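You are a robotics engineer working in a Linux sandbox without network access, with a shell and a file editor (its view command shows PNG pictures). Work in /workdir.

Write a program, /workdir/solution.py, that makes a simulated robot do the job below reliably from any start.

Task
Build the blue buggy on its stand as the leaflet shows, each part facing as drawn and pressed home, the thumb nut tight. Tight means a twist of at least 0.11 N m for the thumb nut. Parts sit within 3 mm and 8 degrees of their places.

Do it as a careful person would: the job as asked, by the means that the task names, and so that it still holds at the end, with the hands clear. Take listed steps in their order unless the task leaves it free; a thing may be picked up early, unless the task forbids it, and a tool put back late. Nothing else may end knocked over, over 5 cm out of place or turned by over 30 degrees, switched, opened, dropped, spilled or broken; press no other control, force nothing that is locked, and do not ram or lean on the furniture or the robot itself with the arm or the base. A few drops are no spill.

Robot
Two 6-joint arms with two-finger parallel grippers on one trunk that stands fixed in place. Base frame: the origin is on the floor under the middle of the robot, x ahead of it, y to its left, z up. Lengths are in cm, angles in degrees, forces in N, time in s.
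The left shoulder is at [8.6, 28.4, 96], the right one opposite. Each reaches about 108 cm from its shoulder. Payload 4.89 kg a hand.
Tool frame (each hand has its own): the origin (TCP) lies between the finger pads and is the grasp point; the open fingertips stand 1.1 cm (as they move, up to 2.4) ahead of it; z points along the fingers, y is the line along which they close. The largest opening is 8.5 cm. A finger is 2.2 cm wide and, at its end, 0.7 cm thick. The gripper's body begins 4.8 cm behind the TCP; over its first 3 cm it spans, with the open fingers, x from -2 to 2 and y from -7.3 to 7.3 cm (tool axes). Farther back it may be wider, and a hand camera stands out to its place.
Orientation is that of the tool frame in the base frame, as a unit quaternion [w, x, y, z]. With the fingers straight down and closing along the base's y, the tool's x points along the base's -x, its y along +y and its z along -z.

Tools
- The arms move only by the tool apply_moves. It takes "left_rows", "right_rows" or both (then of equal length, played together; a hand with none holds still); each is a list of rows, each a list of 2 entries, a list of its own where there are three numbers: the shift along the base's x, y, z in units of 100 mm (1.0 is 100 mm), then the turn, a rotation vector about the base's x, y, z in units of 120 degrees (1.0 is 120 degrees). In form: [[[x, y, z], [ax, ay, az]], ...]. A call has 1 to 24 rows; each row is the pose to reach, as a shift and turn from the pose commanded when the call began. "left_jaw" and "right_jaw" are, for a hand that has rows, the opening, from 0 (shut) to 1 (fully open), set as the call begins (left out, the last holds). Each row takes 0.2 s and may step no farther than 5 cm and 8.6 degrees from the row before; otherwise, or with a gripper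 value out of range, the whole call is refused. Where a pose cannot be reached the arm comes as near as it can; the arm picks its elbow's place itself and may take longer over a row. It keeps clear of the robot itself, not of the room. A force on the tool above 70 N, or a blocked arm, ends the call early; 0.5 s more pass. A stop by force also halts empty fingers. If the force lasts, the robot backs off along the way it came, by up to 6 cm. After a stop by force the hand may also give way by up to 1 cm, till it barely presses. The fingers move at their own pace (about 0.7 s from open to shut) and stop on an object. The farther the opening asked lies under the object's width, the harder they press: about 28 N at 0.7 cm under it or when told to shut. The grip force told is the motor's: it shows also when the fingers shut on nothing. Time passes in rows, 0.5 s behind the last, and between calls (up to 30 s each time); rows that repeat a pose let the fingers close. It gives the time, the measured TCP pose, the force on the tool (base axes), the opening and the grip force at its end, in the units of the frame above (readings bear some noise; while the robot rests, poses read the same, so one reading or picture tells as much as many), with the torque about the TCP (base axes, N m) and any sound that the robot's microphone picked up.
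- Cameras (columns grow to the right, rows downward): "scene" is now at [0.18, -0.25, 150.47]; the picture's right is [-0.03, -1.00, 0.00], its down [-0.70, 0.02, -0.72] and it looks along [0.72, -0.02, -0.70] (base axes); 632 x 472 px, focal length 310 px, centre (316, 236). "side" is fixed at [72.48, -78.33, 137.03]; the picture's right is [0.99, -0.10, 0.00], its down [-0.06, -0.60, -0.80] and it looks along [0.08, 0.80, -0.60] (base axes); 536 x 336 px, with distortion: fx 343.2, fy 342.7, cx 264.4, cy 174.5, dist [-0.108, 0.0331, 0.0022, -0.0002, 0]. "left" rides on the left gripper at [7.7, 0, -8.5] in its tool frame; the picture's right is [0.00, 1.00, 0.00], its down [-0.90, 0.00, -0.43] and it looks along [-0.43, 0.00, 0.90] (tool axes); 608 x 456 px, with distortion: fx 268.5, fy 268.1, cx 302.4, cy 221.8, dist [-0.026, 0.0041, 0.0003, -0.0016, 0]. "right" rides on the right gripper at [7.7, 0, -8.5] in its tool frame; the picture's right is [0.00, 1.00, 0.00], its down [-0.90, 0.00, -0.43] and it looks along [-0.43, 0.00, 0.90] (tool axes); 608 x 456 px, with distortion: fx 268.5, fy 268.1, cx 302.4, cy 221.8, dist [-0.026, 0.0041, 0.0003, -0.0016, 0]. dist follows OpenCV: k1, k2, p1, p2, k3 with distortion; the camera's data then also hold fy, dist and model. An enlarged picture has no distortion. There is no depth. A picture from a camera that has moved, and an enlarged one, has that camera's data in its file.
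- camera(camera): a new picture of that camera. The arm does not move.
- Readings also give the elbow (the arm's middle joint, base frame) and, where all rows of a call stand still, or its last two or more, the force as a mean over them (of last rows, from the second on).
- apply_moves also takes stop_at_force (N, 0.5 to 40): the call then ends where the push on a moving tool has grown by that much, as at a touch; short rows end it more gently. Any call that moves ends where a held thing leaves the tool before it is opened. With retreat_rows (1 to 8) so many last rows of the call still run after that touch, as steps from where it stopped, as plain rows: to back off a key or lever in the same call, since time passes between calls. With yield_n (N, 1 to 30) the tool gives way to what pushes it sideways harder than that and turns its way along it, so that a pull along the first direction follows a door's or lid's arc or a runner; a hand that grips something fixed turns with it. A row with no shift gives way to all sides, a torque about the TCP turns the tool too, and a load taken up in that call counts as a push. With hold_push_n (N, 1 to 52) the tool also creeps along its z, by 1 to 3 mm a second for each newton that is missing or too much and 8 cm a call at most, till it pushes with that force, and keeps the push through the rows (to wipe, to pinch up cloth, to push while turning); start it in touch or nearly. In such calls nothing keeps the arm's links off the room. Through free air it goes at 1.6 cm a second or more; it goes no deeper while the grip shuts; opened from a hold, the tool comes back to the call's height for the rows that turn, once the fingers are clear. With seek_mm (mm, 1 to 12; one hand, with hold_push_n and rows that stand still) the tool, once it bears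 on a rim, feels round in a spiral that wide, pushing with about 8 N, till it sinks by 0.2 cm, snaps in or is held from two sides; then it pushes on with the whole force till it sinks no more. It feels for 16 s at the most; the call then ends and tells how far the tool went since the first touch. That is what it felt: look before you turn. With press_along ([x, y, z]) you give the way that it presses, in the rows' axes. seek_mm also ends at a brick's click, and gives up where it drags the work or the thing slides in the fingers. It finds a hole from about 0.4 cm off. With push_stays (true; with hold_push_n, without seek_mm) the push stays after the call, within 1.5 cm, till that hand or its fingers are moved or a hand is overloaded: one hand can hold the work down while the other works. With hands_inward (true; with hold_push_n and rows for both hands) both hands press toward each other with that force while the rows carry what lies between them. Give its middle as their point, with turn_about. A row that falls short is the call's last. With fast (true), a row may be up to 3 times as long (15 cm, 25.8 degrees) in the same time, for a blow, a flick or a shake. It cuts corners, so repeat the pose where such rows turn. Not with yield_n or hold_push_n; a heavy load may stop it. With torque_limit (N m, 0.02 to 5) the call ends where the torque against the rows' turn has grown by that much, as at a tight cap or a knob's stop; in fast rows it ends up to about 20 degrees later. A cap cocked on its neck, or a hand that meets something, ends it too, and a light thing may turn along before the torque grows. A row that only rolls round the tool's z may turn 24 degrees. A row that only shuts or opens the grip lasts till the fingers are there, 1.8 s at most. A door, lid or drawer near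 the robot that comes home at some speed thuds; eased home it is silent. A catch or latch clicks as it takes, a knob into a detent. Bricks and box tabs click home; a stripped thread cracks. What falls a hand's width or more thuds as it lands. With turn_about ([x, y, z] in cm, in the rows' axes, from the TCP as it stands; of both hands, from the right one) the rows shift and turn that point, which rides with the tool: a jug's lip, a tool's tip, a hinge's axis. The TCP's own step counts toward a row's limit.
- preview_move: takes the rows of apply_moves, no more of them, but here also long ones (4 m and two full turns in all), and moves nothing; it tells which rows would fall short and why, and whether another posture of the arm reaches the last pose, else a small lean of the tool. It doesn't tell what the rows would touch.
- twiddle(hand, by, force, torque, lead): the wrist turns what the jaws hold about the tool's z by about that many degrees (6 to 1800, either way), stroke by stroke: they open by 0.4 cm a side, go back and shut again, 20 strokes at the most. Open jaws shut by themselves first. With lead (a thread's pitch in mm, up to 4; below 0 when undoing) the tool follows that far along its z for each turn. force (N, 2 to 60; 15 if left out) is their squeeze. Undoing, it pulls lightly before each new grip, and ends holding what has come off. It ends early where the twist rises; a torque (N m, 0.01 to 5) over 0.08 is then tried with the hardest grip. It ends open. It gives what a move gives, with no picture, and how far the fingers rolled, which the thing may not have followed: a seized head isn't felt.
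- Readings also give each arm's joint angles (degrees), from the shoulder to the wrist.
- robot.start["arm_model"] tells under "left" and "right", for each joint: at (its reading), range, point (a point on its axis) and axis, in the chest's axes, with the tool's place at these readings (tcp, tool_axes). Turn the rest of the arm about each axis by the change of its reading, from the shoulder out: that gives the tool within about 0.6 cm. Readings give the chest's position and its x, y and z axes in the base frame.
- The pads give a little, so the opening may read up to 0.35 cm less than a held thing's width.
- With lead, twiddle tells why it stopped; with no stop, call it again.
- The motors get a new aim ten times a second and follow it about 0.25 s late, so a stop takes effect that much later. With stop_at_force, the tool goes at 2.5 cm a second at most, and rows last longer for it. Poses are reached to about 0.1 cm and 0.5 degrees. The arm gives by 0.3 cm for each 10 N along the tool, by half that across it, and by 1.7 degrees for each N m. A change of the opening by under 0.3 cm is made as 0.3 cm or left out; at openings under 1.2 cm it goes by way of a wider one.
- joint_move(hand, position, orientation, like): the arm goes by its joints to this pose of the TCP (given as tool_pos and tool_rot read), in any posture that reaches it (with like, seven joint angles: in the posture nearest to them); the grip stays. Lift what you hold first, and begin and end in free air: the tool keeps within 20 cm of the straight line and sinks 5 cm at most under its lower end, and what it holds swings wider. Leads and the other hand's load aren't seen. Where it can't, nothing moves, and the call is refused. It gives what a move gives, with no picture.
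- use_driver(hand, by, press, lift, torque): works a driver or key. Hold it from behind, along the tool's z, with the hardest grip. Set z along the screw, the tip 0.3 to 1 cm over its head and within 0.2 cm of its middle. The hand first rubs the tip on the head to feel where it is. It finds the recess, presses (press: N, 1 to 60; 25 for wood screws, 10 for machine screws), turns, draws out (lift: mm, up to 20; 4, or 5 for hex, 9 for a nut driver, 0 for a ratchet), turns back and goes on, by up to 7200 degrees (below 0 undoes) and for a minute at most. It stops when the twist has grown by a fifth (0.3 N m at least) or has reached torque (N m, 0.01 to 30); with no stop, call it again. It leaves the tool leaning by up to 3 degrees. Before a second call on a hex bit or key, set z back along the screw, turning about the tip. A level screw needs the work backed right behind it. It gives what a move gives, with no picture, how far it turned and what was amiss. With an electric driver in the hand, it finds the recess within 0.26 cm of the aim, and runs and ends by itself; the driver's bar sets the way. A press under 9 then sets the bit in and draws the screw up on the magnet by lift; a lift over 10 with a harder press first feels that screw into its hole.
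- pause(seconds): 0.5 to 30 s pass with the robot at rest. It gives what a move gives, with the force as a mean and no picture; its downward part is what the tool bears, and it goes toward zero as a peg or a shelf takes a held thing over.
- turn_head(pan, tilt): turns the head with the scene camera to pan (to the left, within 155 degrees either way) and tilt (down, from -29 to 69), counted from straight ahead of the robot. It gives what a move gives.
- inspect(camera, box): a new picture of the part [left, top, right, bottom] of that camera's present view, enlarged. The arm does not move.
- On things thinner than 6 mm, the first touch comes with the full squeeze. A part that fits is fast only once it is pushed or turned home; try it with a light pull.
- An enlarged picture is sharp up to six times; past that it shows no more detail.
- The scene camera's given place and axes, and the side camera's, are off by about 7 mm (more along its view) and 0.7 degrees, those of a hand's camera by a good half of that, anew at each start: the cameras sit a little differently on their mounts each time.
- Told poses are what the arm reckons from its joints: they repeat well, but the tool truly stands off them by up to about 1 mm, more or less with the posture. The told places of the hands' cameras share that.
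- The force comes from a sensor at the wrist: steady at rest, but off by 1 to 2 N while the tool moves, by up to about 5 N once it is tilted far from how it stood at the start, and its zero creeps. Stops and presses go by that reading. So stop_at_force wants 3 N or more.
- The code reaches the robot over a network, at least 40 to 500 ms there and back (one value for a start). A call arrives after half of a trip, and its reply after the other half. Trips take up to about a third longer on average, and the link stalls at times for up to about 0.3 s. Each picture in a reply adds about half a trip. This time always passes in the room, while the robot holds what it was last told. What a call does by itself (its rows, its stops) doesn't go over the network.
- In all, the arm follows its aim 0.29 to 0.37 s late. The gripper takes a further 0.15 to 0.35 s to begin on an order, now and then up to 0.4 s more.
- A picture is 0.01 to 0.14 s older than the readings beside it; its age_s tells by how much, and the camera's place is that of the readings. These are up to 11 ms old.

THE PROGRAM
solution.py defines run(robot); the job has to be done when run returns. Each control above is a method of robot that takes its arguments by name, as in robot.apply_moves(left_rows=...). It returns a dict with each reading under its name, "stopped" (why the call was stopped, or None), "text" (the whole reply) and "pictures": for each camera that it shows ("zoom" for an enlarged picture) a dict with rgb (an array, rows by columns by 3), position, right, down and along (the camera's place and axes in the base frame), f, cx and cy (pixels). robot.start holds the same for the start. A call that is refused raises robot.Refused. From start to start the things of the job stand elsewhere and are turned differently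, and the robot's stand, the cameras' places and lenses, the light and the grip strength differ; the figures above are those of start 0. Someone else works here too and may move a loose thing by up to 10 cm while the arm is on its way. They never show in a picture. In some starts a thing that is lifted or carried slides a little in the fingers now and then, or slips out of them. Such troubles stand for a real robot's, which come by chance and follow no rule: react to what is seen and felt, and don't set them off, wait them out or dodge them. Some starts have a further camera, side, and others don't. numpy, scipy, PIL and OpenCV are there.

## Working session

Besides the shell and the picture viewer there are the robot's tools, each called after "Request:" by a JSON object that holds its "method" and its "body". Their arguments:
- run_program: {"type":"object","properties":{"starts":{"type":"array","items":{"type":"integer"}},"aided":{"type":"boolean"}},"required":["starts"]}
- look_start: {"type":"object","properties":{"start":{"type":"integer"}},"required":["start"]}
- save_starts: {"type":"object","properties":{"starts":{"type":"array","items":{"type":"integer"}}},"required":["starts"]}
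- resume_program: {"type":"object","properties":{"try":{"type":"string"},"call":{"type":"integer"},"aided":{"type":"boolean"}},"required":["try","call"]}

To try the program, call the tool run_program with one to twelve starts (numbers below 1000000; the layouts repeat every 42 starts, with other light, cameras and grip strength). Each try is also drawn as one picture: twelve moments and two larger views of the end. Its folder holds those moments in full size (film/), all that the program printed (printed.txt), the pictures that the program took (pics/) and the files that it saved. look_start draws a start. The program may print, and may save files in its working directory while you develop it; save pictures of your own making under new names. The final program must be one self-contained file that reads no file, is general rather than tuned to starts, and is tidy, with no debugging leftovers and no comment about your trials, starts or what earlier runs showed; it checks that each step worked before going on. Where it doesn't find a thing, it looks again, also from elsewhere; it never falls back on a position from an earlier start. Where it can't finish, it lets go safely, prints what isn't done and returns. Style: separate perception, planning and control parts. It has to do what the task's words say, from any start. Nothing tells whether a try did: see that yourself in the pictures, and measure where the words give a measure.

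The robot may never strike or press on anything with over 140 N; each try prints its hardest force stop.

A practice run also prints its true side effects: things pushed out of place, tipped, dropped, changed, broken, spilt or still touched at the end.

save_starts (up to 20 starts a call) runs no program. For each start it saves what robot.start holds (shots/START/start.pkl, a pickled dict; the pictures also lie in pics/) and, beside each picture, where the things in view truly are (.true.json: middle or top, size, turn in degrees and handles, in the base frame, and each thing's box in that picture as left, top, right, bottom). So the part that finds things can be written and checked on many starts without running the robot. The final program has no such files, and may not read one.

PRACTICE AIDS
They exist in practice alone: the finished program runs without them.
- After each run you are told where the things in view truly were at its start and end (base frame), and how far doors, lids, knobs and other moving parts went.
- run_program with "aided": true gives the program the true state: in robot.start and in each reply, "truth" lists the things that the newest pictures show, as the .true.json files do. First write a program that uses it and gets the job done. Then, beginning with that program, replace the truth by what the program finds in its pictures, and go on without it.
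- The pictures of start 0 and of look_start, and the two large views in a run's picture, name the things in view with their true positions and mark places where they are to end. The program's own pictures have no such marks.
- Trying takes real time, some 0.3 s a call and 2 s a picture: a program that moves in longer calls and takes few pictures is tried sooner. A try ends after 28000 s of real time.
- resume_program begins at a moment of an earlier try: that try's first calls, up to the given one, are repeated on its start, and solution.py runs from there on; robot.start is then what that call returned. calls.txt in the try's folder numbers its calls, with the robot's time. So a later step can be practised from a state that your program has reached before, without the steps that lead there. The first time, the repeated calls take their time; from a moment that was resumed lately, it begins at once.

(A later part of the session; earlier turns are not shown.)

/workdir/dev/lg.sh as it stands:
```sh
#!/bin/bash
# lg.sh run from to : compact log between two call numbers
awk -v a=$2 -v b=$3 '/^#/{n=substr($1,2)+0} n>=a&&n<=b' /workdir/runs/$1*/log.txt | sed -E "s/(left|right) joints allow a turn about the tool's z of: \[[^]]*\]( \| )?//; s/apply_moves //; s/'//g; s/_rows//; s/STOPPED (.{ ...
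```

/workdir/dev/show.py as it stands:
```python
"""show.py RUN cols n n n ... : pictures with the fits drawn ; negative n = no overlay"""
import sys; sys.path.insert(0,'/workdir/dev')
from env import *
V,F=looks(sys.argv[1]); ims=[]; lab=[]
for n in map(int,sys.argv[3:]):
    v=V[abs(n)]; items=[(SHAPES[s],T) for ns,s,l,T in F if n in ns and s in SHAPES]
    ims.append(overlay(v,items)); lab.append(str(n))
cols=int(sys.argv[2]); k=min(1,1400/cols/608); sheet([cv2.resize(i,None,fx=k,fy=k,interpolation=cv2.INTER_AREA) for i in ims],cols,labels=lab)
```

Request:
{"method": "run_program", "body": {"starts": [0,1,2,3,5,7,8,11]}}

```text
start 0: the program ran to its end; ended at 1614 s after 703 calls; force stops 0; side effects: none; picture: runs/018_start0/film.png
truly, at the start (base frame, cm): gear motor middle [85.5, 25.8, 75.7], turned 174.0 degrees; gear motor middle [85.9, -25.9, 75.7], turned 2.0 degrees; motor clamp middle [70.4, 23.7, 75.8], turned -91.0 degrees; buggy wheel middle [85.4, 15.4, 77.4], turned 4.0 degrees; head lamp middle [69.9, 30.9, 74.9], turned -2.0 degrees; buggy wheel middle [86.0, -15.5, 77.4], turned 4.0 degrees; head lamp middle [68.2, -11.3, 75.3], turned -56.0 degrees; thumb nut middle [67.7, -16.4, 75.3], turned 20.0 degrees; orange battery pack middle [74.7, -13.5, 75.5], turned 152.0 degrees; kit controller middle [77.8, 25.2, 76.2], turned -91.0 degrees; driver shield middle [67.4, -35.1, 75.1], turned 78.0 degrees; distance sensor middle [79.5, 10.7, 75.3], turned -103.0 degrees; plug-in receiver middle [80.2, -30.4, 75.2], turned 0.0 degrees; power parts card middle [79.0, -20.0, 74.8], turned -90.0 degrees; buggy chassis middle [78.3, 0.0, 79.8], turned -90.0 degrees; chassis parts card middle [78.5, 20.0, 75.1], turned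 -91.0 degrees
truly, at the end (base frame, cm): gear motor middle [81.5, 4.0, 79.8], turned 98.0 degrees; gear motor middle [81.2, -4.8, 79.8], turned 78.0 degrees; motor clamp middle [82.4, -0.4, 81.3], turned -92.0 degrees; buggy wheel middle [83.7, 5.7, 79.8], turned 178.0 degrees; head lamp middle [70.1, 3.8, 80.3], turned -92.0 degrees; buggy wheel middle [83.3, -6.7, 79.8], turned 4.0 degrees; head lamp middle [69.8, -3.8, 80.3], turned -92.0 degrees; thumb nut middle [82.4, -0.4, 82.5], turned -179.0 degrees; orange battery pack middle [86.8, -0.6, 80.1], turned -92.0 degrees; kit controller middle [74.8, -0.1, 80.0], turned -92.0 degrees; driver shield middle [74.8, -0.1, 81.0], turned -92.0 degrees; distance sensor middle [69.6, 0.0, 80.4], turned -92.0 degrees; plug-in receiver middle [79.0, -0.3, 80.4], turned -92.0 degrees
[304] left wheel: it doesn't show in its place
[428] battery pack: it isn't where it was
[703] The buggy is built.
calls 703 pictures 188 real 2647

start 1: the program ran to its end; ended at 1379 s after 619 calls; force stops 0; side effects: none; picture: runs/018_start1/film.png
truly, at the start (base frame, cm): gear motor middle [85.9, 25.9, 75.7], turned 175.0 degrees; gear motor middle [86.2, -25.8, 75.7], turned 3.0 degrees; motor clamp middle [70.8, 23.5, 75.8], turned -90.0 degrees; buggy wheel middle [86.0, 15.5, 77.4], turned 5.0 degrees; head lamp middle [91.3, 12.0, 74.8], turned 20.0 degrees; buggy wheel middle [86.2, -15.4, 77.4], turned 5.0 degrees; head lamp middle [65.5, -13.3, 74.7], turned 108.0 degrees; thumb nut middle [79.6, -19.6, 75.3], turned 127.0 degrees; orange battery pack middle [76.2, -13.3, 75.5], turned 159.0 degrees; kit controller middle [78.2, 25.1, 76.2], turned -90.0 degrees; driver shield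 middle [77.3, -31.9, 75.1], turned -100.0 degrees; distance sensor middle [75.7, 13.7, 75.5], turned -82.0 degrees; plug-in receiver middle [87.9, -33.6, 74.7], turned 8.0 degrees; buggy chassis middle [78.3, 0.0, 79.8], turned -90.0 degrees; chassis parts card middle [79.0, 20.0, 75.1], turned -90.0 degrees; power parts card middle [79.3, -20.0, 74.8], turned -89.0 degrees
truly, at the end (base frame, cm): gear motor middle [81.3, 4.4, 79.8], turned 100.0 degrees; gear motor middle [81.2, -4.4, 79.8], turned 79.0 degrees; motor clamp middle [82.2, 0.0, 81.3], turned 90.0 degrees; buggy wheel middle [83.4, 6.2, 79.8], turned 180.0 degrees; head lamp middle [69.8, 3.9, 80.3], turned -90.0 degrees; buggy wheel middle [83.3, -6.2, 79.8], turned 121.0 degrees; head lamp middle [69.7, -3.7, 80.3], turned -90.0 degrees; thumb nut middle [82.2, 0.0, 82.5], turned -156.0 degrees; orange battery pack middle [86.6, 0.0, 80.1], turned -90.0 degrees; kit controller middle [74.6, 0.1, 80.0], turned -90.0 degrees; driver shield middle [74.6, 0.0, 81.0], turned -91.0 degrees; distance sensor middle [68.9, -0.5, 80.3], turned -66.0 degrees; plug-in receiver middle [78.8, 0.0, 80.4], turned -90.0 degrees
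[529] right lamp: it doesn't show in its place
[619] The buggy is built.
calls 619 pictures 166 real 2451

start 2: the program ran to its end; ended at 3173 s after 1174 calls; force stops 0; side effects: none; picture: runs/018_start2/film.png
truly, at the start (base frame, cm): gear motor middle [89.2, 30.3, 75.7], turned 176.0 degrees; gear motor middle [90.9, -20.9, 75.7], turned 5.0 degrees; motor clamp middle [74.2, 27.6, 75.8], turned -89.0 degrees; buggy wheel middle [89.6, 19.9, 77.4], turned 6.0 degrees; head lamp middle [77.9, 17.3, 75.3], turned 92.0 degrees; buggy wheel middle [91.0, -10.5, 77.4], turned 5.0 degrees; head lamp middle [83.5, -8.0, 75.3], turned 33.0 degrees; thumb nut middle [79.4, -9.4, 75.3], turned 101.0 degrees; orange battery pack middle [96.7, -15.5, 75.4], turned -139.0 degrees; kit controller middle [81.6, 29.3, 76.2], turned -89.0 degrees; driver shield middle [82.7, -31.0, 75.1], turned 18.0 degrees; distance sensor middle [87.6, 23.7, 75.3], turned 165.0 degrees; plug-in receiver middle [75.1, -31.3, 74.7], turned 126.0 degrees; chassis parts card middle [82.5, 24.3, 75.1], turned -89.0 degrees
truly, at the end (base frame, cm): gear motor middle [85.0, 12.2, 78.5], turned 4.0 degrees; gear motor middle [85.3, 3.4, 78.7], turned -176.0 degrees; motor clamp middle [86.6, 7.8, 79.7], turned 92.0 degrees; buggy wheel middle [87.0, 14.0, 77.8], turned 149.0 degrees; head lamp middle [71.7, 21.5, 75.3], turned 82.0 degrees; buggy wheel middle [87.3, 1.6, 78.0], turned 2.0 degrees; head lamp middle [74.6, 3.7, 83.0], turned -89.0 degrees; thumb nut middle [86.9, 7.8, 80.8], turned -90.0 degrees; orange battery pack middle [90.3, 7.8, 77.1], turned -89.0 degrees; kit controller middle [79.0, 7.7, 81.0], turned -89.0 degrees; driver shield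 middle [79.3, 7.6, 82.0], turned -89.0 degrees; distance sensor middle [74.2, 7.5, 83.2], turned -92.0 degrees; plug-in receiver middle [83.1, 7.7, 80.0], turned -88.0 degrees
[247] right wheel: it doesn't show in its place
[255] right wheel: it isn't where it was
[337] right wheel: it doesn't show in its place
[418] right wheel: it doesn't show in its place
[506] right wheel: it doesn't show in its place
[587] right wheel: it doesn't go in
[641] left wheel: it isn't where it was
[681] controller: it isn't where it was
[860] distance sensor: it isn't where it was
[919] left lamp: it isn't where it was
[944] left lamp: it doesn't show in the fingers
[998] left lamp: the chassis isn't where it was
[1001] left lamp: the left arm fell short (stopped in row 7 (left hand): the held thing left the tool; the commanded pose is now the measured one)
[1063] left lamp: it doesn't go in
[1089] left lamp: the left arm fell short (stopped in row 2 (left hand): the force on the tool changed by as much as was asked; the commanded pose now lies on the row's line, as far along as the tool got)
[1114] left lamp: the left arm fell short (stopped in row 2 (left hand): the force on the tool changed by as much as was asked; the commanded pose now lies on the row's line, as far along as the tool got)
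[1139] left lamp: the left arm fell short (stopped in row 2 (left hand): the force on the tool changed by as much as was asked; the commanded pose now lies on the row's line, as far along as the tool got)
[1164] left lamp: the left arm fell short (stopped in row 2 (left hand): the force on the tool changed by as much as was asked; the commanded pose now lies on the row's line, as far along as the tool got)
[1164] GAVE UP the left lamp couldn't be put on
[1174] Not done: left lamp.
calls 1174 pictures 292 real 5412

start 3: the program ran to its end; ended at 1547 s after 635 calls; force stops 0; side effects: none; picture: runs/018_start3/film.png
truly, at the start (base frame, cm): gear motor middle [85.2, 20.3, 75.7], turned 171.0 degrees; gear motor middle [85.9, -30.9, 75.7], turned 4.0 degrees; motor clamp middle [70.0, 18.9, 75.8], turned -94.0 degrees; buggy wheel middle [84.7, 9.9, 77.4], turned 1.0 degrees; head lamp middle [64.4, 17.2, 74.7], turned 138.0 degrees; buggy wheel middle [86.0, -20.5, 77.4], turned 4.0 degrees; head lamp middle [68.8, -20.5, 75.3], turned -179.0 degrees; thumb nut middle [91.2, -14.9, 74.8], turned 151.0 degrees; orange battery pack middle [80.7, -24.7, 75.5], turned -88.0 degrees; kit controller middle [77.5, 20.0, 76.2], turned -94.0 degrees; driver shield middle [70.5, -37.2, 75.1], turned -114.0 degrees; distance sensor middle [76.4, 10.5, 76.6], turned -94.0 degrees; plug-in receiver middle [91.2, -37.6, 74.7], turned -124.0 degrees; power parts card middle [79.0, -25.0, 74.8], turned -90.0 degrees; buggy chassis middle [78.3, -5.0, 79.8], turned -90.0 degrees; build stand middle [79.0, -5.0, 76.5], turned -90.0 degrees
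truly, at the end (base frame, cm): gear motor middle [81.5, -0.9, 79.8], turned 100.0 degrees; gear motor middle [81.3, -9.6, 79.8], turned 79.0 degrees; motor clamp middle [82.4, -5.3, 81.3], turned -91.0 degrees; buggy wheel middle [83.6, 0.9, 79.8], turned 179.0 degrees; head lamp middle [70.0, -1.3, 80.3], turned -91.0 degrees; buggy wheel middle [83.4, -11.5, 79.8], turned 173.0 degrees; head lamp middle [69.9, -8.9, 80.4], turned -91.0 degrees; thumb nut middle [82.4, -5.3, 82.5], turned 72.0 degrees; orange battery pack middle [86.8, -5.3, 80.1], turned -90.0 degrees; kit controller middle [74.8, -5.1, 80.0], turned -90.0 degrees; driver shield middle [74.8, -5.2, 81.0], turned -90.0 degrees; distance sensor middle [69.5, -5.1, 80.4], turned -91.0 degrees; plug-in receiver middle [79.0, -5.2, 80.4], turned -90.0 degrees
[285] left wheel: it doesn't show in its place
[294] left wheel: it isn't where it was
[469] receiver: it isn't where it was
[635] The buggy is built.
calls 635 pictures 169 real 2590

start 5: the program ran to its end; ended at 2779 s after 1174 calls; force stops 0; side effects: none; picture: runs/018_start5/film.png
truly, at the start (base frame, cm): gear motor middle [90.7, 24.5, 75.7], turned 167.0 degrees; gear motor middle [90.9, -25.9, 75.7], turned 2.0 degrees; motor clamp middle [75.5, 24.2, 75.8], turned -98.0 degrees; buggy wheel middle [89.4, 14.2, 77.4], turned -3.0 degrees; head lamp middle [93.8, 18.6, 75.3], turned -36.0 degrees; buggy wheel middle [91.0, -15.5, 77.4], turned 4.0 degrees; head lamp middle [80.9, -15.6, 75.3], turned 19.0 degrees; thumb nut middle [87.7, -19.5, 75.3], turned -98.0 degrees; orange battery pack middle [78.9, -9.1, 75.4], turned -167.0 degrees; kit controller middle [83.0, 24.8, 76.2], turned -98.0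 degrees; driver shield middle [77.3, -32.8, 75.1], turned -53.0 degrees; distance sensor middle [82.5, 15.6, 75.5], turned 87.0 degrees; plug-in receiver middle [86.7, -33.8, 74.7], turned 105.0 degrees; buggy chassis middle [83.3, 0.0, 79.8], turned -90.0 degrees; power parts card middle [84.0, -20.0, 74.8], turned -90.0 degrees
truly, at the end (base frame, cm): gear motor middle [86.5, 5.2, 79.8], turned -178.0 degrees; gear motor middle [87.2, -3.5, 79.8], turned 8.0 degrees; motor clamp middle [87.9, 0.9, 81.3], turned 95.0 degrees; buggy wheel middle [89.4, 14.2, 77.4], turned -3.0 degrees; head lamp middle [75.1, 3.6, 80.3], turned -85.0 degrees; buggy wheel middle [89.3, -6.8, 76.8], turned 173.0 degrees; head lamp middle [75.8, -4.0, 80.3], turned -85.0 degrees; thumb nut middle [87.9, 0.9, 82.5], turned -126.0 degrees; orange battery pack middle [92.2, 1.3, 80.1], turned -86.0 degrees; kit controller middle [83.0, 24.7, 76.2], turned -98.0 degrees; driver shield middle [80.5, 0.0, 80.2], turned -86.0 degrees; distance sensor middle [75.1, -0.2, 80.4], turned -85.0 degrees; plug-in receiver middle [84.5, 0.6, 80.4], turned -86.0 degrees
[276] right wheel: it doesn't show in its place
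[345] right wheel: the left arm fell short (None)
[346] right wheel: the left arm fell short (None)
[365] right wheel: the left arm fell short (None)
[367] right wheel: the left arm fell short (None)
[395] right wheel: the left arm fell short (None)
[397] right wheel: the left arm fell short (None)
[428] right wheel: the left arm fell short (None)
[430] right wheel: the left arm fell short (None)
[430] GAVE UP the right wheel couldn't be put on
[443] left wheel: the left arm fell short (None)
[444] left wheel: the left arm fell short (None)
[445] left wheel: the left arm fell short (None)
[446] left wheel: the left arm fell short (None)
[447] left wheel: the left arm fell short (None)
[448] left wheel: the left arm fell short (None)
[449] left wheel: the left arm fell short (None)
[450] left wheel: the left arm fell short (None)
[451] left wheel: the left arm fell short (None)
[451] GAVE UP the left wheel couldn't be put on
[452] controller: the left arm fell short (None)
[453] controller: the left arm fell short (None)
[454] controller: the left arm fell short (None)
[455] controller: the left arm fell short (None)
[456] controller: the left arm fell short (None)
[457] controller: the left arm fell short (None)
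[458] controller: the left arm fell short (None)
[459] controller: the left arm fell short (None)
[460] controller: the left arm fell short (None)
[460] GAVE UP the controller couldn't be put on
[472] driver shield: the chassis isn't where it was
[549] driver shield: it isn't in its place
[559] driver shield: it isn't in its place
[622] driver shield: it doesn't go home
[663] driver shield: it doesn't go home
[704] driver shield: it isn't in its place
[768] driver shield: it doesn't go home
[829] driver shield: it doesn't go home
[870] driver shield: it doesn't go home
[870] GAVE UP the driver shield couldn't be put on
[1061] distance sensor: it doesn't show in its place
[1174] Not done: right wheel, left wheel, controller, driver shield.
calls 1174 pictures 273 real 4548

start 7: the program ran to its end; ended at 1863 s after 735 calls; force stops 0; side effects: none; picture: runs/018_start7/film.png
truly, at the start (base frame, cm): gear motor middle [83.9, 25.3, 75.7], turned 177.0 degrees; gear motor middle [85.9, -25.9, 75.7], turned 3.0 degrees; motor clamp middle [68.9, 22.4, 75.8], turned -88.0 degrees; buggy wheel middle [84.3, 14.9, 77.4], turned 6.0 degrees; head lamp middle [70.9, 11.1, 75.3], turned 43.0 degrees; buggy wheel middle [86.0, -15.5, 77.4], turned 4.0 degrees; head lamp middle [66.4, -17.4, 74.7], turned -152.0 degrees; thumb nut middle [74.4, -8.1, 75.1], turned -3.0 degrees; orange battery pack middle [78.5, -15.2, 76.0], turned -90.0 degrees; kit controller middle [76.2, 24.2, 76.2], turned -88.0 degrees; driver shield middle [75.1, -34.8, 75.1], turned -172.0 degrees; distance sensor middle [85.0, 9.8, 75.3], turned 163.0 degrees; plug-in receiver middle [92.0, -25.3, 74.7], turned 55.0 degrees; power parts card middle [79.0, -20.0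, 74.8], turned -90.0 degrees; buggy chassis middle [78.3, 0.0, 79.8], turned -90.0 degrees; build stand middle [79.0, 0.0, 76.5], turned -90.0 degrees
truly, at the end (base frame, cm): gear motor middle [81.9, 3.7, 79.8], turned 97.0 degrees; gear motor middle [81.4, -5.1, 79.8], turned 76.0 degrees; motor clamp middle [82.6, -0.8, 81.3], turned -93.0 degrees; buggy wheel middle [84.1, 5.4, 79.8], turned -3.0 degrees; head lamp middle [70.4, 3.8, 80.3], turned -94.0 degrees; buggy wheel middle [83.4, -7.0, 79.8], turned -3.0 degrees; head lamp middle [69.9, -3.9, 80.5], turned -94.0 degrees; thumb nut middle [82.6, -0.8, 82.5], turned -125.0 degrees; orange battery pack middle [87.0, -1.1, 80.1], turned -93.0 degrees; kit controller middle [75.0, -0.2, 80.0], turned -93.0 degrees; driver shield middle [75.0, -0.3, 81.0], turned -93.0 degrees; distance sensor middle [69.8, 0.0, 80.4], turned -93.0 degrees; plug-in receiver middle [79.2, -0.6, 80.4], turned -92.0 degrees
[316] left wheel: it doesn't show in its place
[388] left wheel: it doesn't show in its place
[586] distance sensor: it isn't where it was
[691] left lamp: the fingers can't get at it
[703] left lamp: the fingers can't get at it
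[735] The buggy is built.
calls 735 pictures 186 real 3297

start 8: the program ran to its end; ended at 1379 s after 590 calls; force stops 0; side effects: none; picture: runs/018_start8/film.png
truly, at the start (base frame, cm): gear motor middle [87.5, 26.0, 75.7], turned 172.0 degrees; gear motor middle [85.9, -25.9, 75.7], turned 4.0 degrees; motor clamp middle [72.3, 24.5, 75.8], turned -93.0 degrees; buggy wheel middle [87.0, 15.6, 77.4], turned 1.0 degrees; head lamp middle [69.1, 12.2, 75.3], turned 34.0 degrees; buggy wheel middle [86.0, -15.5, 77.4], turned 4.0 degrees; head lamp middle [68.8, -8.2, 74.9], turned 96.0 degrees; thumb nut middle [76.9, -21.1, 75.3], turned 14.0 degrees; orange battery pack middle [67.6, -18.4, 75.5], turned -168.0 degrees; kit controller middle [79.8, 25.6, 76.2], turned -93.0 degrees; driver shield middle [83.4, -34.6, 75.1], turned -21.0 degrees; distance sensor middle [80.1, 13.6, 75.3], turned -130.0 degrees; plug-in receiver middle [89.4, -31.8, 74.7], turned 86.0 degrees; power parts card middle [79.0, -20.0, 74.8], turned -90.0 degrees; buggy chassis middle [78.3, 0.0, 79.8], turned -90.0 degrees; chassis parts card middle [80.3, 20.5, 75.1], turned -93.0 degrees
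truly, at the end (base frame, cm): gear motor middle [81.3, 4.3, 79.8], turned 101.0 degrees; gear motor middle [81.3, -4.4, 79.8], turned 80.0 degrees; motor clamp middle [82.3, 0.0, 81.3], turned 90.0 degrees; buggy wheel middle [83.4, 6.2, 79.8], turned -180.0 degrees; head lamp middle [69.8, 3.7, 80.3], turned -90.0 degrees; buggy wheel middle [83.4, -6.3, 79.8], turned 2.0 degrees; head lamp middle [69.8, -3.9, 80.3], turned -90.0 degrees; thumb nut middle [82.3, 0.0, 82.4], turned -40.0 degrees; orange battery pack middle [86.7, 0.0, 80.1], turned -90.0 degrees; kit controller middle [74.7, 0.0, 80.0], turned -90.0 degrees; driver shield middle [74.7, -0.1, 81.0], turned -90.0 degrees; distance sensor middle [69.4, -0.1, 80.4], turned -90.0 degrees; plug-in receiver middle [78.9, 0.0, 80.4], turned -89.0 degrees
[590] The buggy is built.
calls 590 pictures 153 real 2167

start 11: the program ran to its end; ended at 2641 s after 1058 calls; force stops 0; side effects: none; picture: runs/018_start11/film.png
truly, at the start (base frame, cm): gear motor middle [88.4, 31.3, 75.7], turned 169.0 degrees; gear motor middle [90.9, -20.9, 75.7], turned 2.0 degrees; motor clamp middle [73.1, 30.5, 75.8], turned -96.0 degrees; buggy wheel middle [87.4, 20.9, 77.4], turned -1.0 degrees; head lamp middle [73.7, 19.3, 75.3], turned 60.0 degrees; buggy wheel middle [91.0, -10.5, 77.4], turned 4.0 degrees; head lamp middle [73.9, -3.1, 74.7], turned 86.0 degrees; thumb nut middle [94.4, -14.4, 75.3], turned 96.0 degrees; orange battery pack middle [93.9, -4.6, 75.5], turned 168.0 degrees; kit controller middle [80.6, 31.3, 76.2], turned -96.0 degrees; driver shield middle [73.9, -26.4, 75.1], turned 82.0 degrees; distance sensor middle [87.7, 26.0, 75.3], turned -152.0 degrees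; plug-in receiver middle [92.3, -27.0, 74.7], turned -171.0 degrees; chassis parts card middle [80.9, 26.1, 75.1], turned -96.0 degrees; power parts card middle [84.0, -15.0, 74.8], turned -90.0 degrees; buggy chassis middle [83.3, 5.0, 79.8], turned -90.0 degrees
truly, at the end (base frame, cm): gear motor middle [87.4, 8.8, 79.8], turned -180.0 degrees; gear motor middle [87.2, 0.0, 79.8], turned 76.0 degrees; motor clamp middle [88.3, 4.4, 81.3], turned 88.0 degrees; buggy wheel middle [90.7, 15.5, 75.7], turned 177.0 degrees; head lamp middle [75.8, 8.3, 80.3], turned -93.0 degrees; buggy wheel middle [89.2, -1.9, 79.8], turned -2.0 degrees; head lamp middle [75.8, 0.7, 80.3], turned -91.0 degrees; thumb nut middle [88.3, 4.4, 82.5], turned -168.0 degrees; orange battery pack middle [93.9, -4.6, 75.5], turned 169.0 degrees; kit controller middle [80.7, 4.6, 80.0], turned -91.0 degrees; driver shield middle [73.9, -26.4, 75.1], turned 82.0 degrees; distance sensor middle [75.4, 4.6, 80.4], turned -90.0 degrees; plug-in receiver middle [92.3, -27.0, 74.7], turned -171.0 degrees
[260] right wheel: it doesn't show in its place
[379] left wheel: it doesn't show in its place
[456] left wheel: it doesn't show in its place
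[539] left wheel: it doesn't show in its place
[617] left wheel: it doesn't show in its place
[707] left wheel: it doesn't show in its place
[799] left wheel: it doesn't show in its place
[874] left wheel: the right arm fell short (None)
[875] left wheel: the right arm fell short (None)
[876] left wheel: the right arm fell short (None)
[876] GAVE UP the left wheel couldn't be put on
[908] driver shield: the right arm fell short (None)
[909] driver shield: the right arm fell short (None)
[910] driver shield: the right arm fell short (None)
[911] driver shield: the right arm fell short (None)
[912] driver shield: the right arm fell short (None)
[913] driver shield: the right arm fell short (None)
[914] driver shield: the right arm fell short (None)
[915] driver shield: the right arm fell short (None)
[916] driver shield: the right arm fell short (None)
[916] GAVE UP the driver shield couldn't be put on
[917] battery pack: the right arm fell short (None)
[918] battery pack: the right arm fell short (None)
[919] battery pack: the right arm fell short (None)
[920] battery pack: the right arm fell short (None)
[921] battery pack: the right arm fell short (None)
[922] battery pack: the right arm fell short (None)
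[923] battery pack: the right arm fell short (None)
[924] battery pack: the right arm fell short (None)
[925] battery pack: the right arm fell short (None)
[925] GAVE UP the battery pack couldn't be put on
[926] receiver: the right arm fell short (None)
[927] receiver: the right arm fell short (None)
[928] receiver: the right arm fell short (None)
[929] receiver: the right arm fell short (None)
[930] receiver: the right arm fell short (None)
[931] receiver: the right arm fell short (None)
[932] receiver: the right arm fell short (None)
[933] receiver: the right arm fell short (None)
[934] receiver: the right arm fell short (None)
[934] GAVE UP the receiver couldn't be put on
[935] distance sensor: the right arm fell short (None)
[1025] left lamp: the fingers shut on something of another width
[1058] Not done: left wheel, driver shield, battery pack, receiver.
calls 1058 pictures 261 real 4424
```

```bash
cd /workdir; dev/lg.sh 018_start0 262 335 230
```

```text
#262 702.4 {left: 1} -> [85.41, 14.72, 83.63] F[-0.5, -0.2, -0.4] gap 5.57  
#263 705.7 {left: 12} -> [84.23, 11.87, 83.64] F[-0.7, -0.1, -0.3] gap 5.57  
#264 709.0 {left: 12} -> [83.11, 9.02, 83.61] F[-0.6, 0.5, -0.2] gap 5.57  
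#265 710.0 {left: 1} -> [83.0, 8.95, 83.63] F[-0.6, 0.1, -0.4] gap 5.57  
#266 712.1 {left: 3, stop_at_force: 10} -> [83.02, 8.88, 80.61] F[-0.8, 0.1, 0.4] gap 5.57  
#267 None inspect {camera: left, box: [205, 189, 409, 342]}  
   FIT find_in_hand wheel [267] e0.58 p0.78 n391 [83.32  8.14 79.8 ] up [-0.34 -0.    0.94] [ 0.    0.01 -0.02  0.04  0.    0.  ]
#268 716.7 {right: 13, right_jaw: 0.0} -> [81.96, -12.3, 82.67] F[0.3, -0.4, -0.7] gap 0.0  
#269 717.8 {right: 1} -> [83.25, -10.71, 81.65] F[0.5, -0.5, -1.0] gap 0.0  
#270 721.8 {right: 16, stop_at_force: 3} -> [83.36, -9.22, 81.72] F[0.7, -1.5, -0.8] gap 0.0  
#271 None inspect {camera: left, box: [150, 105, 463, 340]}  
   FIT find_in_hand wheel [271] e0.56 p0.76 n391 [83.31  8.17 79.81] up [-0.34 -0.    0.94] [ 0.    0.01 -0.02 -0.01 -0.   -0.07]
   FIT _line_up chassis [271] e0.69 p0.53 n151 [78.3  -0.01 80.57] up [-0. -0.  1.] [-0.01  0.09 -0.01 -0.01  0.01  0.14]
#272 724.0 {left: 1} -> [83.01, 8.19, 80.65] F[-0.4, 0.1, -0.2] gap 5.57  
#273 726.1 {left: 11, stop_at_force: 4} -> [83.0, 7.8, 80.66] F[-1.0, 1.2, -0.1] gap 5.57 STOPPED stopped in row 7 (left hand): force
PRINT left wheel left 0.86
#274 727.9 {left: 9, stop_at_force: 8} -> [83.08, 7.72, 80.75] F[-1.3, 2.2, -0.3] gap 5.57 STOPPED stopped in row 6 (left hand): force
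PRINT left wheel left after push 0.78
#275 745.4 {left: 2, hold_push_n: 8, press_along: [-0.0, -1.0, 0.0], seek_mm: 2} -> [83.03, 7.56, 80.72] F[0.6, 7.1, -1.1] gap 5.57  the left tool went since the first touch: [0.0, -0.14, 0.04]
PRINT left wheel left after seek 0.62
#276 746.8 {left: 3} -> [83.03, 8.95, 80.73] F[-0.6, -0.4, -0.5] gap 5.57  
#277 None inspect {camera: left, box: [153, 103, 465, 336]}  
   FIT find_in_hand wheel [277] e0.56 p0.77 n391 [83.32  8.22 79.95] up [-0.35  0.01  0.94] [ 0.    0.01 -0.01 -0.04 -0.   -0.01]
   FIT _line_up chassis [277] e0.71 p0.47 n157 [78.26 -0.11 80.57] up [-0. -0.  1.] [-0.04 -0.01 -0.01 -0.01  0.01  0.05]
#278 749.2 {left: 2} -> [82.91, 8.06, 80.72] F[-0.9, -0.2, -0.2] gap 5.57  
#279 751.3 {left: 11, stop_at_force: 4} -> [82.98, 7.64, 80.7] F[-0.1, 1.5, 0.6] gap 5.57 STOPPED stopped in row 7 (left hand): force
PRINT left wheel left 0.81
#280 753.1 {left: 9, stop_at_force: 8} -> [83.04, 7.6, 80.8] F[-0.8, 1.6, 0.3] gap 5.57 STOPPED stopped in row 6 (left hand): force
PRINT left wheel left after push 0.77
#281 770.6 {left: 2, hold_push_n: 8, press_along: [-0.0, -1.0, 0.0], seek_mm: 3} -> [83.19, 7.42, 80.68] F[-3.5, 9.1, -1.0] gap 5.57  the left tool went since the first touch: [0.18, -0.17, -0.06]
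PRINT left wheel left after seek 0.59
#282 772.0 {left: 3} -> [83.07, 8.91, 80.56] F[0.1, -0.7, -0.8] gap 5.57  
#283 None inspect {camera: left, box: [150, 103, 466, 340]}  
   FIT find_in_hand wheel [283] e0.56 p0.78 n391 [83.4   8.22 79.74] up [-0.34  0.    0.94] [ 0.01  0.01 -0.   -0.03 -0.01  0.04]
   FIT _line_up chassis [283] e0.49 p0.38 n163 [78.4  -0.   80.65] up [0. 0. 1.] [ 0.1   0.1   0.07  0.01 -0.03 -0.04]
#284 774.2 {left: 1} -> [83.01, 8.23, 80.73] F[-1.0, 0.4, -0.8] gap 5.57  
#285 776.8 {left: 11, stop_at_force: 4} -> [83.08, 7.45, 80.81] F[-0.9, 1.5, -0.4] gap 5.57 STOPPED stopped in row 10 (left hand): force
PRINT left wheel left 0.53
#286 778.8 {left: 7, stop_at_force: 8} -> [83.09, 7.41, 80.84] F[-1.0, 2.3, 0.0] gap 5.57 STOPPED stopped in row 6 (left hand): force
PRINT left wheel left after push 0.49
#287 796.2 {left: 2, hold_push_n: 8, press_along: [-0.0, -1.0, 0.0], seek_mm: 4} -> [83.94, 7.26, 80.8] F[-2.8, 5.8, -2.3] gap 5.57  the left tool went since the first touch: [0.83, -0.17, -0.05]
PRINT left wheel left after seek 0.34
#288 799.6 {stop_at_force: 12, left: 24, right_rows: 24} -> [83.46, -9.68, 81.77] F[0.1, -1.9, -1.1] gap 0.0 -> [83.99, 7.26, 80.72] F[-0.5, 2.6, -1.0] gap 5.57 STOPPED stopped in row 13 (left hand): force
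PRINT left wheel force 12 False left 0.34
#289 803.0 {stop_at_force: 16, left: 24, right_rows: 24} -> [83.49, -9.69, 81.85] F[0.0, -3.2, -0.9] gap 0.0 -> [84.05, 7.25, 80.71] F[-1.4, 3.0, -0.3] gap 5.57 STOPPED stopped in row 14 (left hand): force
PRINT left wheel force 16 False left 0.33
#290 806.8 {stop_at_force: 20, left: 24, right_rows: 24} -> [83.53, -9.66, 81.99] F[-0.1, -3.4, -1.7] gap 0.0 -> [84.12, 7.25, 80.71] F[-1.6, 2.6, -1.0] gap 5.57 STOPPED stopped in row 15 (left hand): force
PRINT left wheel force 20 False left 0.33
#291 810.4 {stop_at_force: 25, left: 24, right_rows: 24} -> [83.54, -9.64, 82.07] F[-0.3, -3.4, -2.1] gap 0.0 -> [84.21, 7.22, 80.73] F[-1.5, 3.1, -1.1] gap 5.57 STOPPED stopped in row 15 (left hand): force
PRINT left wheel force 25 False left 0.30
#292 814.4 {stop_at_force: 32, left: 24, right_rows: 24} -> [83.61, -9.52, 82.25] F[-0.6, -2.3, -1.8] gap 0.0 -> [84.27, 6.97, 80.85] F[-0.4, -0.2, -0.2] gap 5.57 STOPPED stopped in row 17 (left hand): force
PRINT left wheel force 32 False left 0.05
#293 None inspect {camera: left, box: [194, 181, 420, 351]}  
   FIT find_in_hand wheel [293] e0.47 p0.75 n346 [84.47  6.57 80.17] up [-0.33  0.1   0.94] [-0.07  0.22  0.17 -6.34  0.03 -2.26]
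   MISFIT left wheel [0.35 1.08 6.24] [ 1.05  0.35  0.26 -5.76  0.12 -2.38]
#294 816.9 {left: 1, left_jaw: 0.75} -> [84.26, 7.03, 80.84] F[-1.2, -0.2, -0.1] gap 6.37  
#295 818.7 {left: 5} -> [83.05, 7.14, 84.23] F[-1.1, -0.3, -0.6] gap 6.37  
#296 820.2 {right: 3} -> [83.71, -11.56, 82.42] F[0.7, 0.1, -1.0] gap 0.0  
#297 823.7 {right: 13, right_jaw: 1.0} -> [53.05, -45.69, 105.15] F[-0.1, 0.3, -1.0] gap 8.51  
#298 824.8 {right: 1} -> [52.04, -46.94, 105.99] F[0.3, 0.5, -1.0] gap 8.51  
#299 826.1 {left: 1} -> [83.08, 7.14, 86.26] F[-1.0, 0.0, -0.3] gap 6.37  
#300 829.1 {left: 11, left_jaw: 1.0} -> [80.35, 5.49, 91.96] F[-0.7, -0.2, -0.1] gap 8.51  
#301 None inspect {camera: left, box: [225, 155, 386, 276]}  
#302 832.7 {left: 12, left_jaw: 1.0} -> [83.64, 9.74, 91.89] F[-0.5, -0.6, 0.0] gap 8.51  
#303 834.4 {left: 4} -> [84.44, 10.87, 91.93] F[-0.5, -1.3, -0.8] gap 8.51  
#304 None inspect {camera: left, box: [225, 155, 386, 276]}  
   FIT track_chassis chassis [301, 304] e0.67 p0.67 n502 [78.49 -0.3  80.62] up [ 0. -0.  1.] [ 0.19 -0.2   0.03 -0.13 -0.03 -1.55]
   FIT _check wheel [301, 304] e0.19 p0.15 n771 [84.45  6.32 79.73] up [-0.33 -0.03  0.94] [-0.02 -0.25 -0.44  7.5  -0.6  -1.09]
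   FIT _check wheel [301, 304] e0.17 p0.17 n737 [83.61  5.8  79.7 ] up [-0.32 -0.    0.95] [-0.06  0.01 -0.15  0.4   0.28 -6.49]
PRINT left wheel: it doesnt show in its place
== locate left wheel
#305 836.9 {left: 1, left_jaw: 1.0} -> [84.44, 10.87, 91.93] F[-0.4, -1.5, -0.8] gap 8.51  
#306 None inspect {camera: left, box: [248, 173, 362, 258]}  
#307 840.5 {left: 12, left_jaw: 1.0} -> [81.21, 6.5, 91.97] F[-0.6, 0.0, 0.0] gap 8.51  
#308 842.0 {left: 3} -> [80.33, 5.45, 91.89] F[-0.8, -0.1, 0.0] gap 8.51  
#309 None inspect {camera: left, box: [249, 173, 363, 259]}  
   FIT find_near wheel [306, 309] e0.36 p0.48 n505 [83.8   5.09 77.34] up [ 0.7  -0.59  0.4 ] [  -0.67   -1.49   -2.82   98.74  -47.89 -116.77]
#310 846.5 {left: 9, left_jaw: 1.0} -> [78.82, 10.05, 87.74] F[-0.5, -0.5, 0.0] gap 8.51  
#311 None inspect {camera: left, box: [247, 173, 362, 259]}  
   FIT find_near wheel [306, 309, 311] e0.14 p0.73 n333 [82.22  3.79 76.23] up [-0.76 -0.63  0.15] [ -1.58  -1.31  -1.11   1.42 110.42 -84.69]
#312 851.3 {left: 4, left_jaw: 1.0} -> [77.4, 13.67, 99.81] F[-0.7, -0.1, -0.5] gap 8.51  
#313 None inspect {camera: left, box: [174, 119, 434, 314]}  
#314 854.7 {left: 11, left_jaw: 1.0} -> [71.94, -0.72, 96.87] F[-0.5, 0.6, -0.1] gap 8.51  
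#315 None inspect {camera: left, box: [174, 119, 434, 314]}  
#316 858.2 {left: 5, left_jaw: 1.0} -> [81.97, 8.64, 87.35] F[-0.9, -0.9, 0.0] gap 8.51  
#317 None inspect {camera: left, box: [249, 174, 363, 259]}  
#318 861.8 {left: 12, left_jaw: 1.0} -> [84.07, 13.88, 87.32] F[-0.5, -1.6, -0.3] gap 8.51  
#319 863.3 {left: 3} -> [84.52, 14.98, 87.31] F[-0.7, -0.9, -0.7] gap 8.51  
#320 None inspect {camera: left, box: [249, 174, 363, 260]}  
   FIT find_near wheel [317, 320] e0.54 p0.78 n800 [85.53 10.96 75.9 ] up [-0.14  0.99  0.04] [-0.14  0.14  0.31  0.57  1.13 -1.27]
   PICK left wheel left cost 14.8 hold 0.7 w 5.60 open 7.1 tilt 37 at [0.   1.62 0.77]
#321 875.5 {left: 7, left_jaw: 0.84} -> [86.02, 11.37, 81.1] F[0.1, -1.2, -0.3] gap 7.12  
#322 None inspect {camera: left, box: [220, 129, 391, 257]}  
   FIT pick wheel [322] e0.54 p0.67 n400 [85.52 10.97 75.87] up [0.06 0.99 0.14] [-0.    0.01 -0.03  0.58  0.24  0.  ]
#323 877.1 {left: 2} -> [85.95, 11.39, 79.98] F[-0.7, -1.3, -0.6] gap 7.12  
#324 879.3 {left: 7, stop_at_force: 5} -> [85.87, 11.4, 77.56] F[0.0, -1.6, -0.2] gap 7.12  
#325 881.6 {left: 1, left_jaw: 0.0} -> [85.85, 11.41, 77.61] F[0.5, -1.2, -0.9] gap 5.57  
#326 883.5 {left: 5} -> [85.96, 11.3, 81.04] F[0.0, -1.3, -1.4] gap 5.57  
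#327 None inspect {camera: left, box: [211, 184, 404, 329]}  
   FIT find_in_hand wheel [327] e0.65 p0.86 n395 [85.63 10.8  79.36] up [0.05 0.99 0.14] [-0.02  0.01 -0.04  0.04 -0.33 -0.05]
   PLACE slot=False [79.71 34.9  76.84] up [0. 0. 1.] tilt 45
#328 890.0 {left: 1} -> [85.95, 11.32, 82.64] F[0.0, -1.0, -1.3] gap 5.57  
#329 893.3 {left: 12} -> [78.58, 33.74, 82.62] F[-0.9, 0.3, 0.2] gap 5.57  
#330 895.3 {left: 3, stop_at_force: 10} -> [78.59, 33.75, 79.59] F[-1.1, 1.3, 0.9] gap 5.57  
#331 None inspect {camera: left, box: [211, 184, 403, 328]}  
   FIT find_in_hand wheel [331] e0.64 p0.86 n395 [79.67 34.88 78.82] up [ 0. -0.  1.] [ 0.    0.01  0.    0.11 -0.11 -0.09]
#332 897.4 {left: 2} -> [78.58, 33.74, 78.69] F[-1.1, 0.9, 0.4] gap 5.57  
#333 899.7 {left: 7, stop_at_force: 3} -> [78.56, 33.65, 77.62] F[-1.3, 1.5, 0.8] gap 5.57  
#334 901.1 {left: 1, left_jaw: 0.75} -> [78.55, 33.66, 77.61] F[-1.5, 1.6, 0.7] gap 6.37  
#335 903.0 {left: 5} -> [78.56, 33.68, 81.08] F[-1.5, 1.3, -0.2] gap 6.4  
== locate left wheel
```

```bash
cd /workdir; for r in runs/017_start* runs/018_start*; do echo "== $r"; grep -E "PRINT (left|right) wheel|PLACE|went since|===== install" $r/log.txt | awk '/===== install/ {on=($0 ~ /wheel/)} on' | sed -E 's/.*(seek_mm: [0-9]+).*touch: (.*)/\1 \2/; s/PRINT (left|right) wheel:? //; s/PLACE slot=True.*up (.*) tilt (.*)/\n  tilt\2/; s/PLACE slot=False.*/REST/; s/===== install (.*) wheel from call ([0-9]+).*/\n\1 #\2/; s/left after //; s/force /F/; s/False left//; s/True left/SNAP/' | tr '\n' '|' | sed 's/||/\n/g' | cut -c1-420; echo; done; python3 dev/show.py 018_start0 2 267 271 283 293
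```

```text
== runs/017_start0

== runs/017_start1

== runs/017_start2
|right #198|   |  tilt22|left 0.06|F12  0.07|F22 SNAP -0.04
left #229|   |  tilt21|left 0.74|push 0.72|F12  0.69|F22  0.68|F32  0.63|it doesn't show in its place|it isn't where it was|   |  tilt30|left 0.05|F12  0.03|F22 SNAP -0.11|

== runs/017_start3
|right #232|   |  tilt22|left 0.08|F12  0.05|F22 SNAP -0.04
left #260|   |  tilt21|left 0.92|push 0.79|#284 746.3 apply_moves {'left_rows': 2, 'hold_push_n': 8, 'press_along': [-0.0, -1.0, -0.0], 'seek_mm': 2} -> [83.09, 2.56, 80.63] F[-2.2, 7.6, -1.3] gap 5.56  the left tool went since the first touch: [0.0, -0.14, -0.04]|seek 0.66|F12  0.68|F22  0.64|F32  0.57|it doesn't show in its place|   |  tilt7|left 0.64|push 0.61|F12  0.57|F22  0.43|F32 SNAP -0.10|

== runs/017_start5
|right #380|   |  tilt22|left 0.02|F12  -0.02|F22 SNAP -0.13|it doesn't show in its place|it isn't in its place|it isn't in its place|F12  0.10|F22  -0.23|F32  -0.35
left #456|   |  tilt21|left 0.90|push 0.80|#481 976.3 apply_moves {'left_rows': 2, 'hold_push_n': 8, 'press_along': [-0.0, -1.0, 0.0], 'seek_mm': 2} -> [88.27, 7.39, 81.32] F[-0.8, -0.4, 0.5] gap 5.57 STOPPED stopped in row 2 (left hand): it sank and bears again, or is held from two sides; the commanded pose is now the measured one the left tool went since the first touch: [0.13, -0.55, 0.6]|seek 0.23|F12  -0.09|F22 

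== runs/017_start6
|right #234|   |  tilt22|left 0.02|F12  -0.01|F22 SNAP -0.13
left #266|   |  tilt21|left 0.05|F12  0.01|F22 SNAP -0.09|

== runs/017_start7
|right #237|   |  tilt22|left 0.09|F12  0.05|F22 SNAP -0.06
left #267|   |  tilt21|left 0.05|F12  0.01|F22 SNAP -0.10|

== runs/017_start8
|right #228|   |  tilt15|left 0.07|F12  0.02|F22 SNAP -0.11
left #260|   |  tilt21|left 0.08|F12  0.08|F22 SNAP -0.05|

== runs/018_start0
|right #221|   |  tilt14|left -0.00|F12  -0.05|F16 SNAP -0.14
left #250|   |  tilt21|left 0.86|push 0.78|#275 745.4 apply_moves {'left_rows': 2, 'hold_push_n': 8, 'press_along': [-0.0, -1.0, 0.0], 'seek_mm': 2} -> [83.03, 7.56, 80.72] F[0.6, 7.1, -1.1] gap 5.57  the left tool went since the first touch: [0.0, -0.14, 0.04]|seek 0.62|left 0.81|push 0.77|#281 770.6 apply_moves {'left_rows': 2, 'hold_push_n': 8, 'press_along': [-0.0, -1.0, 0.0], 'seek_mm': 3} -> [83.19, 7.42, 80.68

== runs/018_start1
|right #202|   |  tilt15|left 0.04|F12  0.02|F16  0.00|F20 SNAP -0.08
left #231|   |  tilt21|left 0.12|F12  0.08|F16  0.12|F20 SNAP -0.02|

== runs/018_start11
|right #220|   |  tilt16|left 0.79|push 0.70|#242 693.7 apply_moves {'right_rows': 2, 'hold_push_n': 8, 'press_along': [0.0, 1.0, 0.0], 'seek_mm': 2} -> [88.33, -2.38, 81.28] F[0.8, -9.5, -0.1] gap 5.59  the right tool went since the first touch: [-0.01, 0.38, -0.01]|seek 0.32|F12  0.25|F16  0.12|F20  0.12|F25  0.13|F32  -0.02|it doesn't show in its place|   REST|   |  tilt30|left -0.03|F12  -0.17|F16 SNAP -0.29
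left #328|   |  tilt21|left 0.73|push 0.66|#351 974.3 apply_moves {'left_rows': 2, 'hold_push_n': 8, 'press_along': [0.03, -1.0, -0.0], 'seek_mm': 2} -> [87.92, 13.33, 81.03] F[-0.5, 7.4, -0.9] gap 5.55  the left tool went since the first touch: [-0.06, -0.13, 0.04]|seek 0.55|left 0.73|push 0.71|#357 1000.0 apply_moves {'left_rows': 2, 'hold_push_n': 8, 'press_along': [0.03, -1.0, -0.0], 'seek_mm': 3} -> [88.16, 13.1

== runs/018_start2
|right #206|   |  tilt21|left 0.70|push 0.63|#230 704.7 apply_moves {'right_rows': 2, 'hold_push_n': 8, 'press_along': [0.0, 1.0, 0.0], 'seek_mm': 2} -> [87.99, -2.39, 81.16] F[0.4, -7.9, -0.7] gap 5.57  the right tool went since the first touch: [0.0, 0.17, 0.01]|seek 0.41|F12  0.42|F16  0.41|F20  0.43|F25  0.43|F32  0.43|it doesn't show in its place|it isn't where it was|   REST|   |  tilt21|left 0.75|push 0.73|#31
left #637|it isn't where it was|   |  tilt21|left 0.06|F12  -0.02|F16  -0.07|F20 SNAP -0.18|

== runs/018_start3
|right #206|   |  tilt23|left 0.06|F12  0.05|F16  0.03|F20 SNAP -0.05
left #239|   |  tilt21|left 0.71|push 0.69|#262 713.8 apply_moves {'left_rows': 2, 'hold_push_n': 8, 'press_along': [-0.0, -1.0, 0.0], 'seek_mm': 2} -> [83.17, 2.37, 80.67] F[0.8, 7.1, -1.3] gap 5.56  the left tool went since the first touch: [-0.03, -0.16, 0.07]|seek 0.54|left 0.56|push 0.52|#268 739.4 apply_moves {'left_rows': 2, 'hold_push_n': 8, 'press_along': [-0.0, -1.0, 0.0], 'seek_mm': 3} -> [83.83, 2.25, 80.

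== runs/018_start5
|right #230|   |  tilt21|left 0.69|push 0.67|#253 669.5 apply_moves {'right_rows': 2, 'hold_push_n': 8, 'press_along': [0.0, 1.0, -0.0], 'seek_mm': 2} -> [88.14, -7.6, 80.65] F[-3.8, -8.7, -1.2] gap 5.57  the right tool went since the first touch: [0.03, 0.16, 0.01]|seek 0.52|left 0.68|push 0.59|#259 695.0 apply_moves {'right_rows': 2, 'hold_push_n': 8, 'press_along': [0.0, 1.0, -0.0], 'seek_mm': 3} -> [88.03, -7.19,
left #430|the left arm fell short (None)|the left arm fell short (None)|the left arm fell short (None)|the left arm fell short (None)|the left arm fell short (None)|the left arm fell short (None)|the left arm fell short (None)|the left arm fell short (None)|the left arm fell short (None)|

== runs/018_start7
|right #231|   |  tilt21|left 0.06|F12  0.03|F16  0.03|F20 SNAP -0.05
left #263|   |  tilt21|left 0.75|push 0.72|#287 792.8 apply_moves {'left_rows': 2, 'hold_push_n': 8, 'press_along': [0.0, -1.0, -0.0], 'seek_mm': 2} -> [83.03, 7.47, 80.71] F[2.3, 8.7, -0.1] gap 5.57  the left tool went since the first touch: [-0.04, -0.13, 0.07]|seek 0.58|left 0.66|push 0.63|#293 818.7 apply_moves {'left_rows': 2, 'hold_push_n': 8, 'press_along': [0.0, -1.0, -0.0], 'seek_mm': 3} -> [83.25, 7.37, 80.

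== runs/018_start8
|right #224|   |  tilt15|left 0.07|F12  -0.02|F16  -0.02|F20 SNAP -0.09
left #255|   |  tilt21|left 0.10|F12  0.05|F16  0.04|F20 SNAP -0.08|
```

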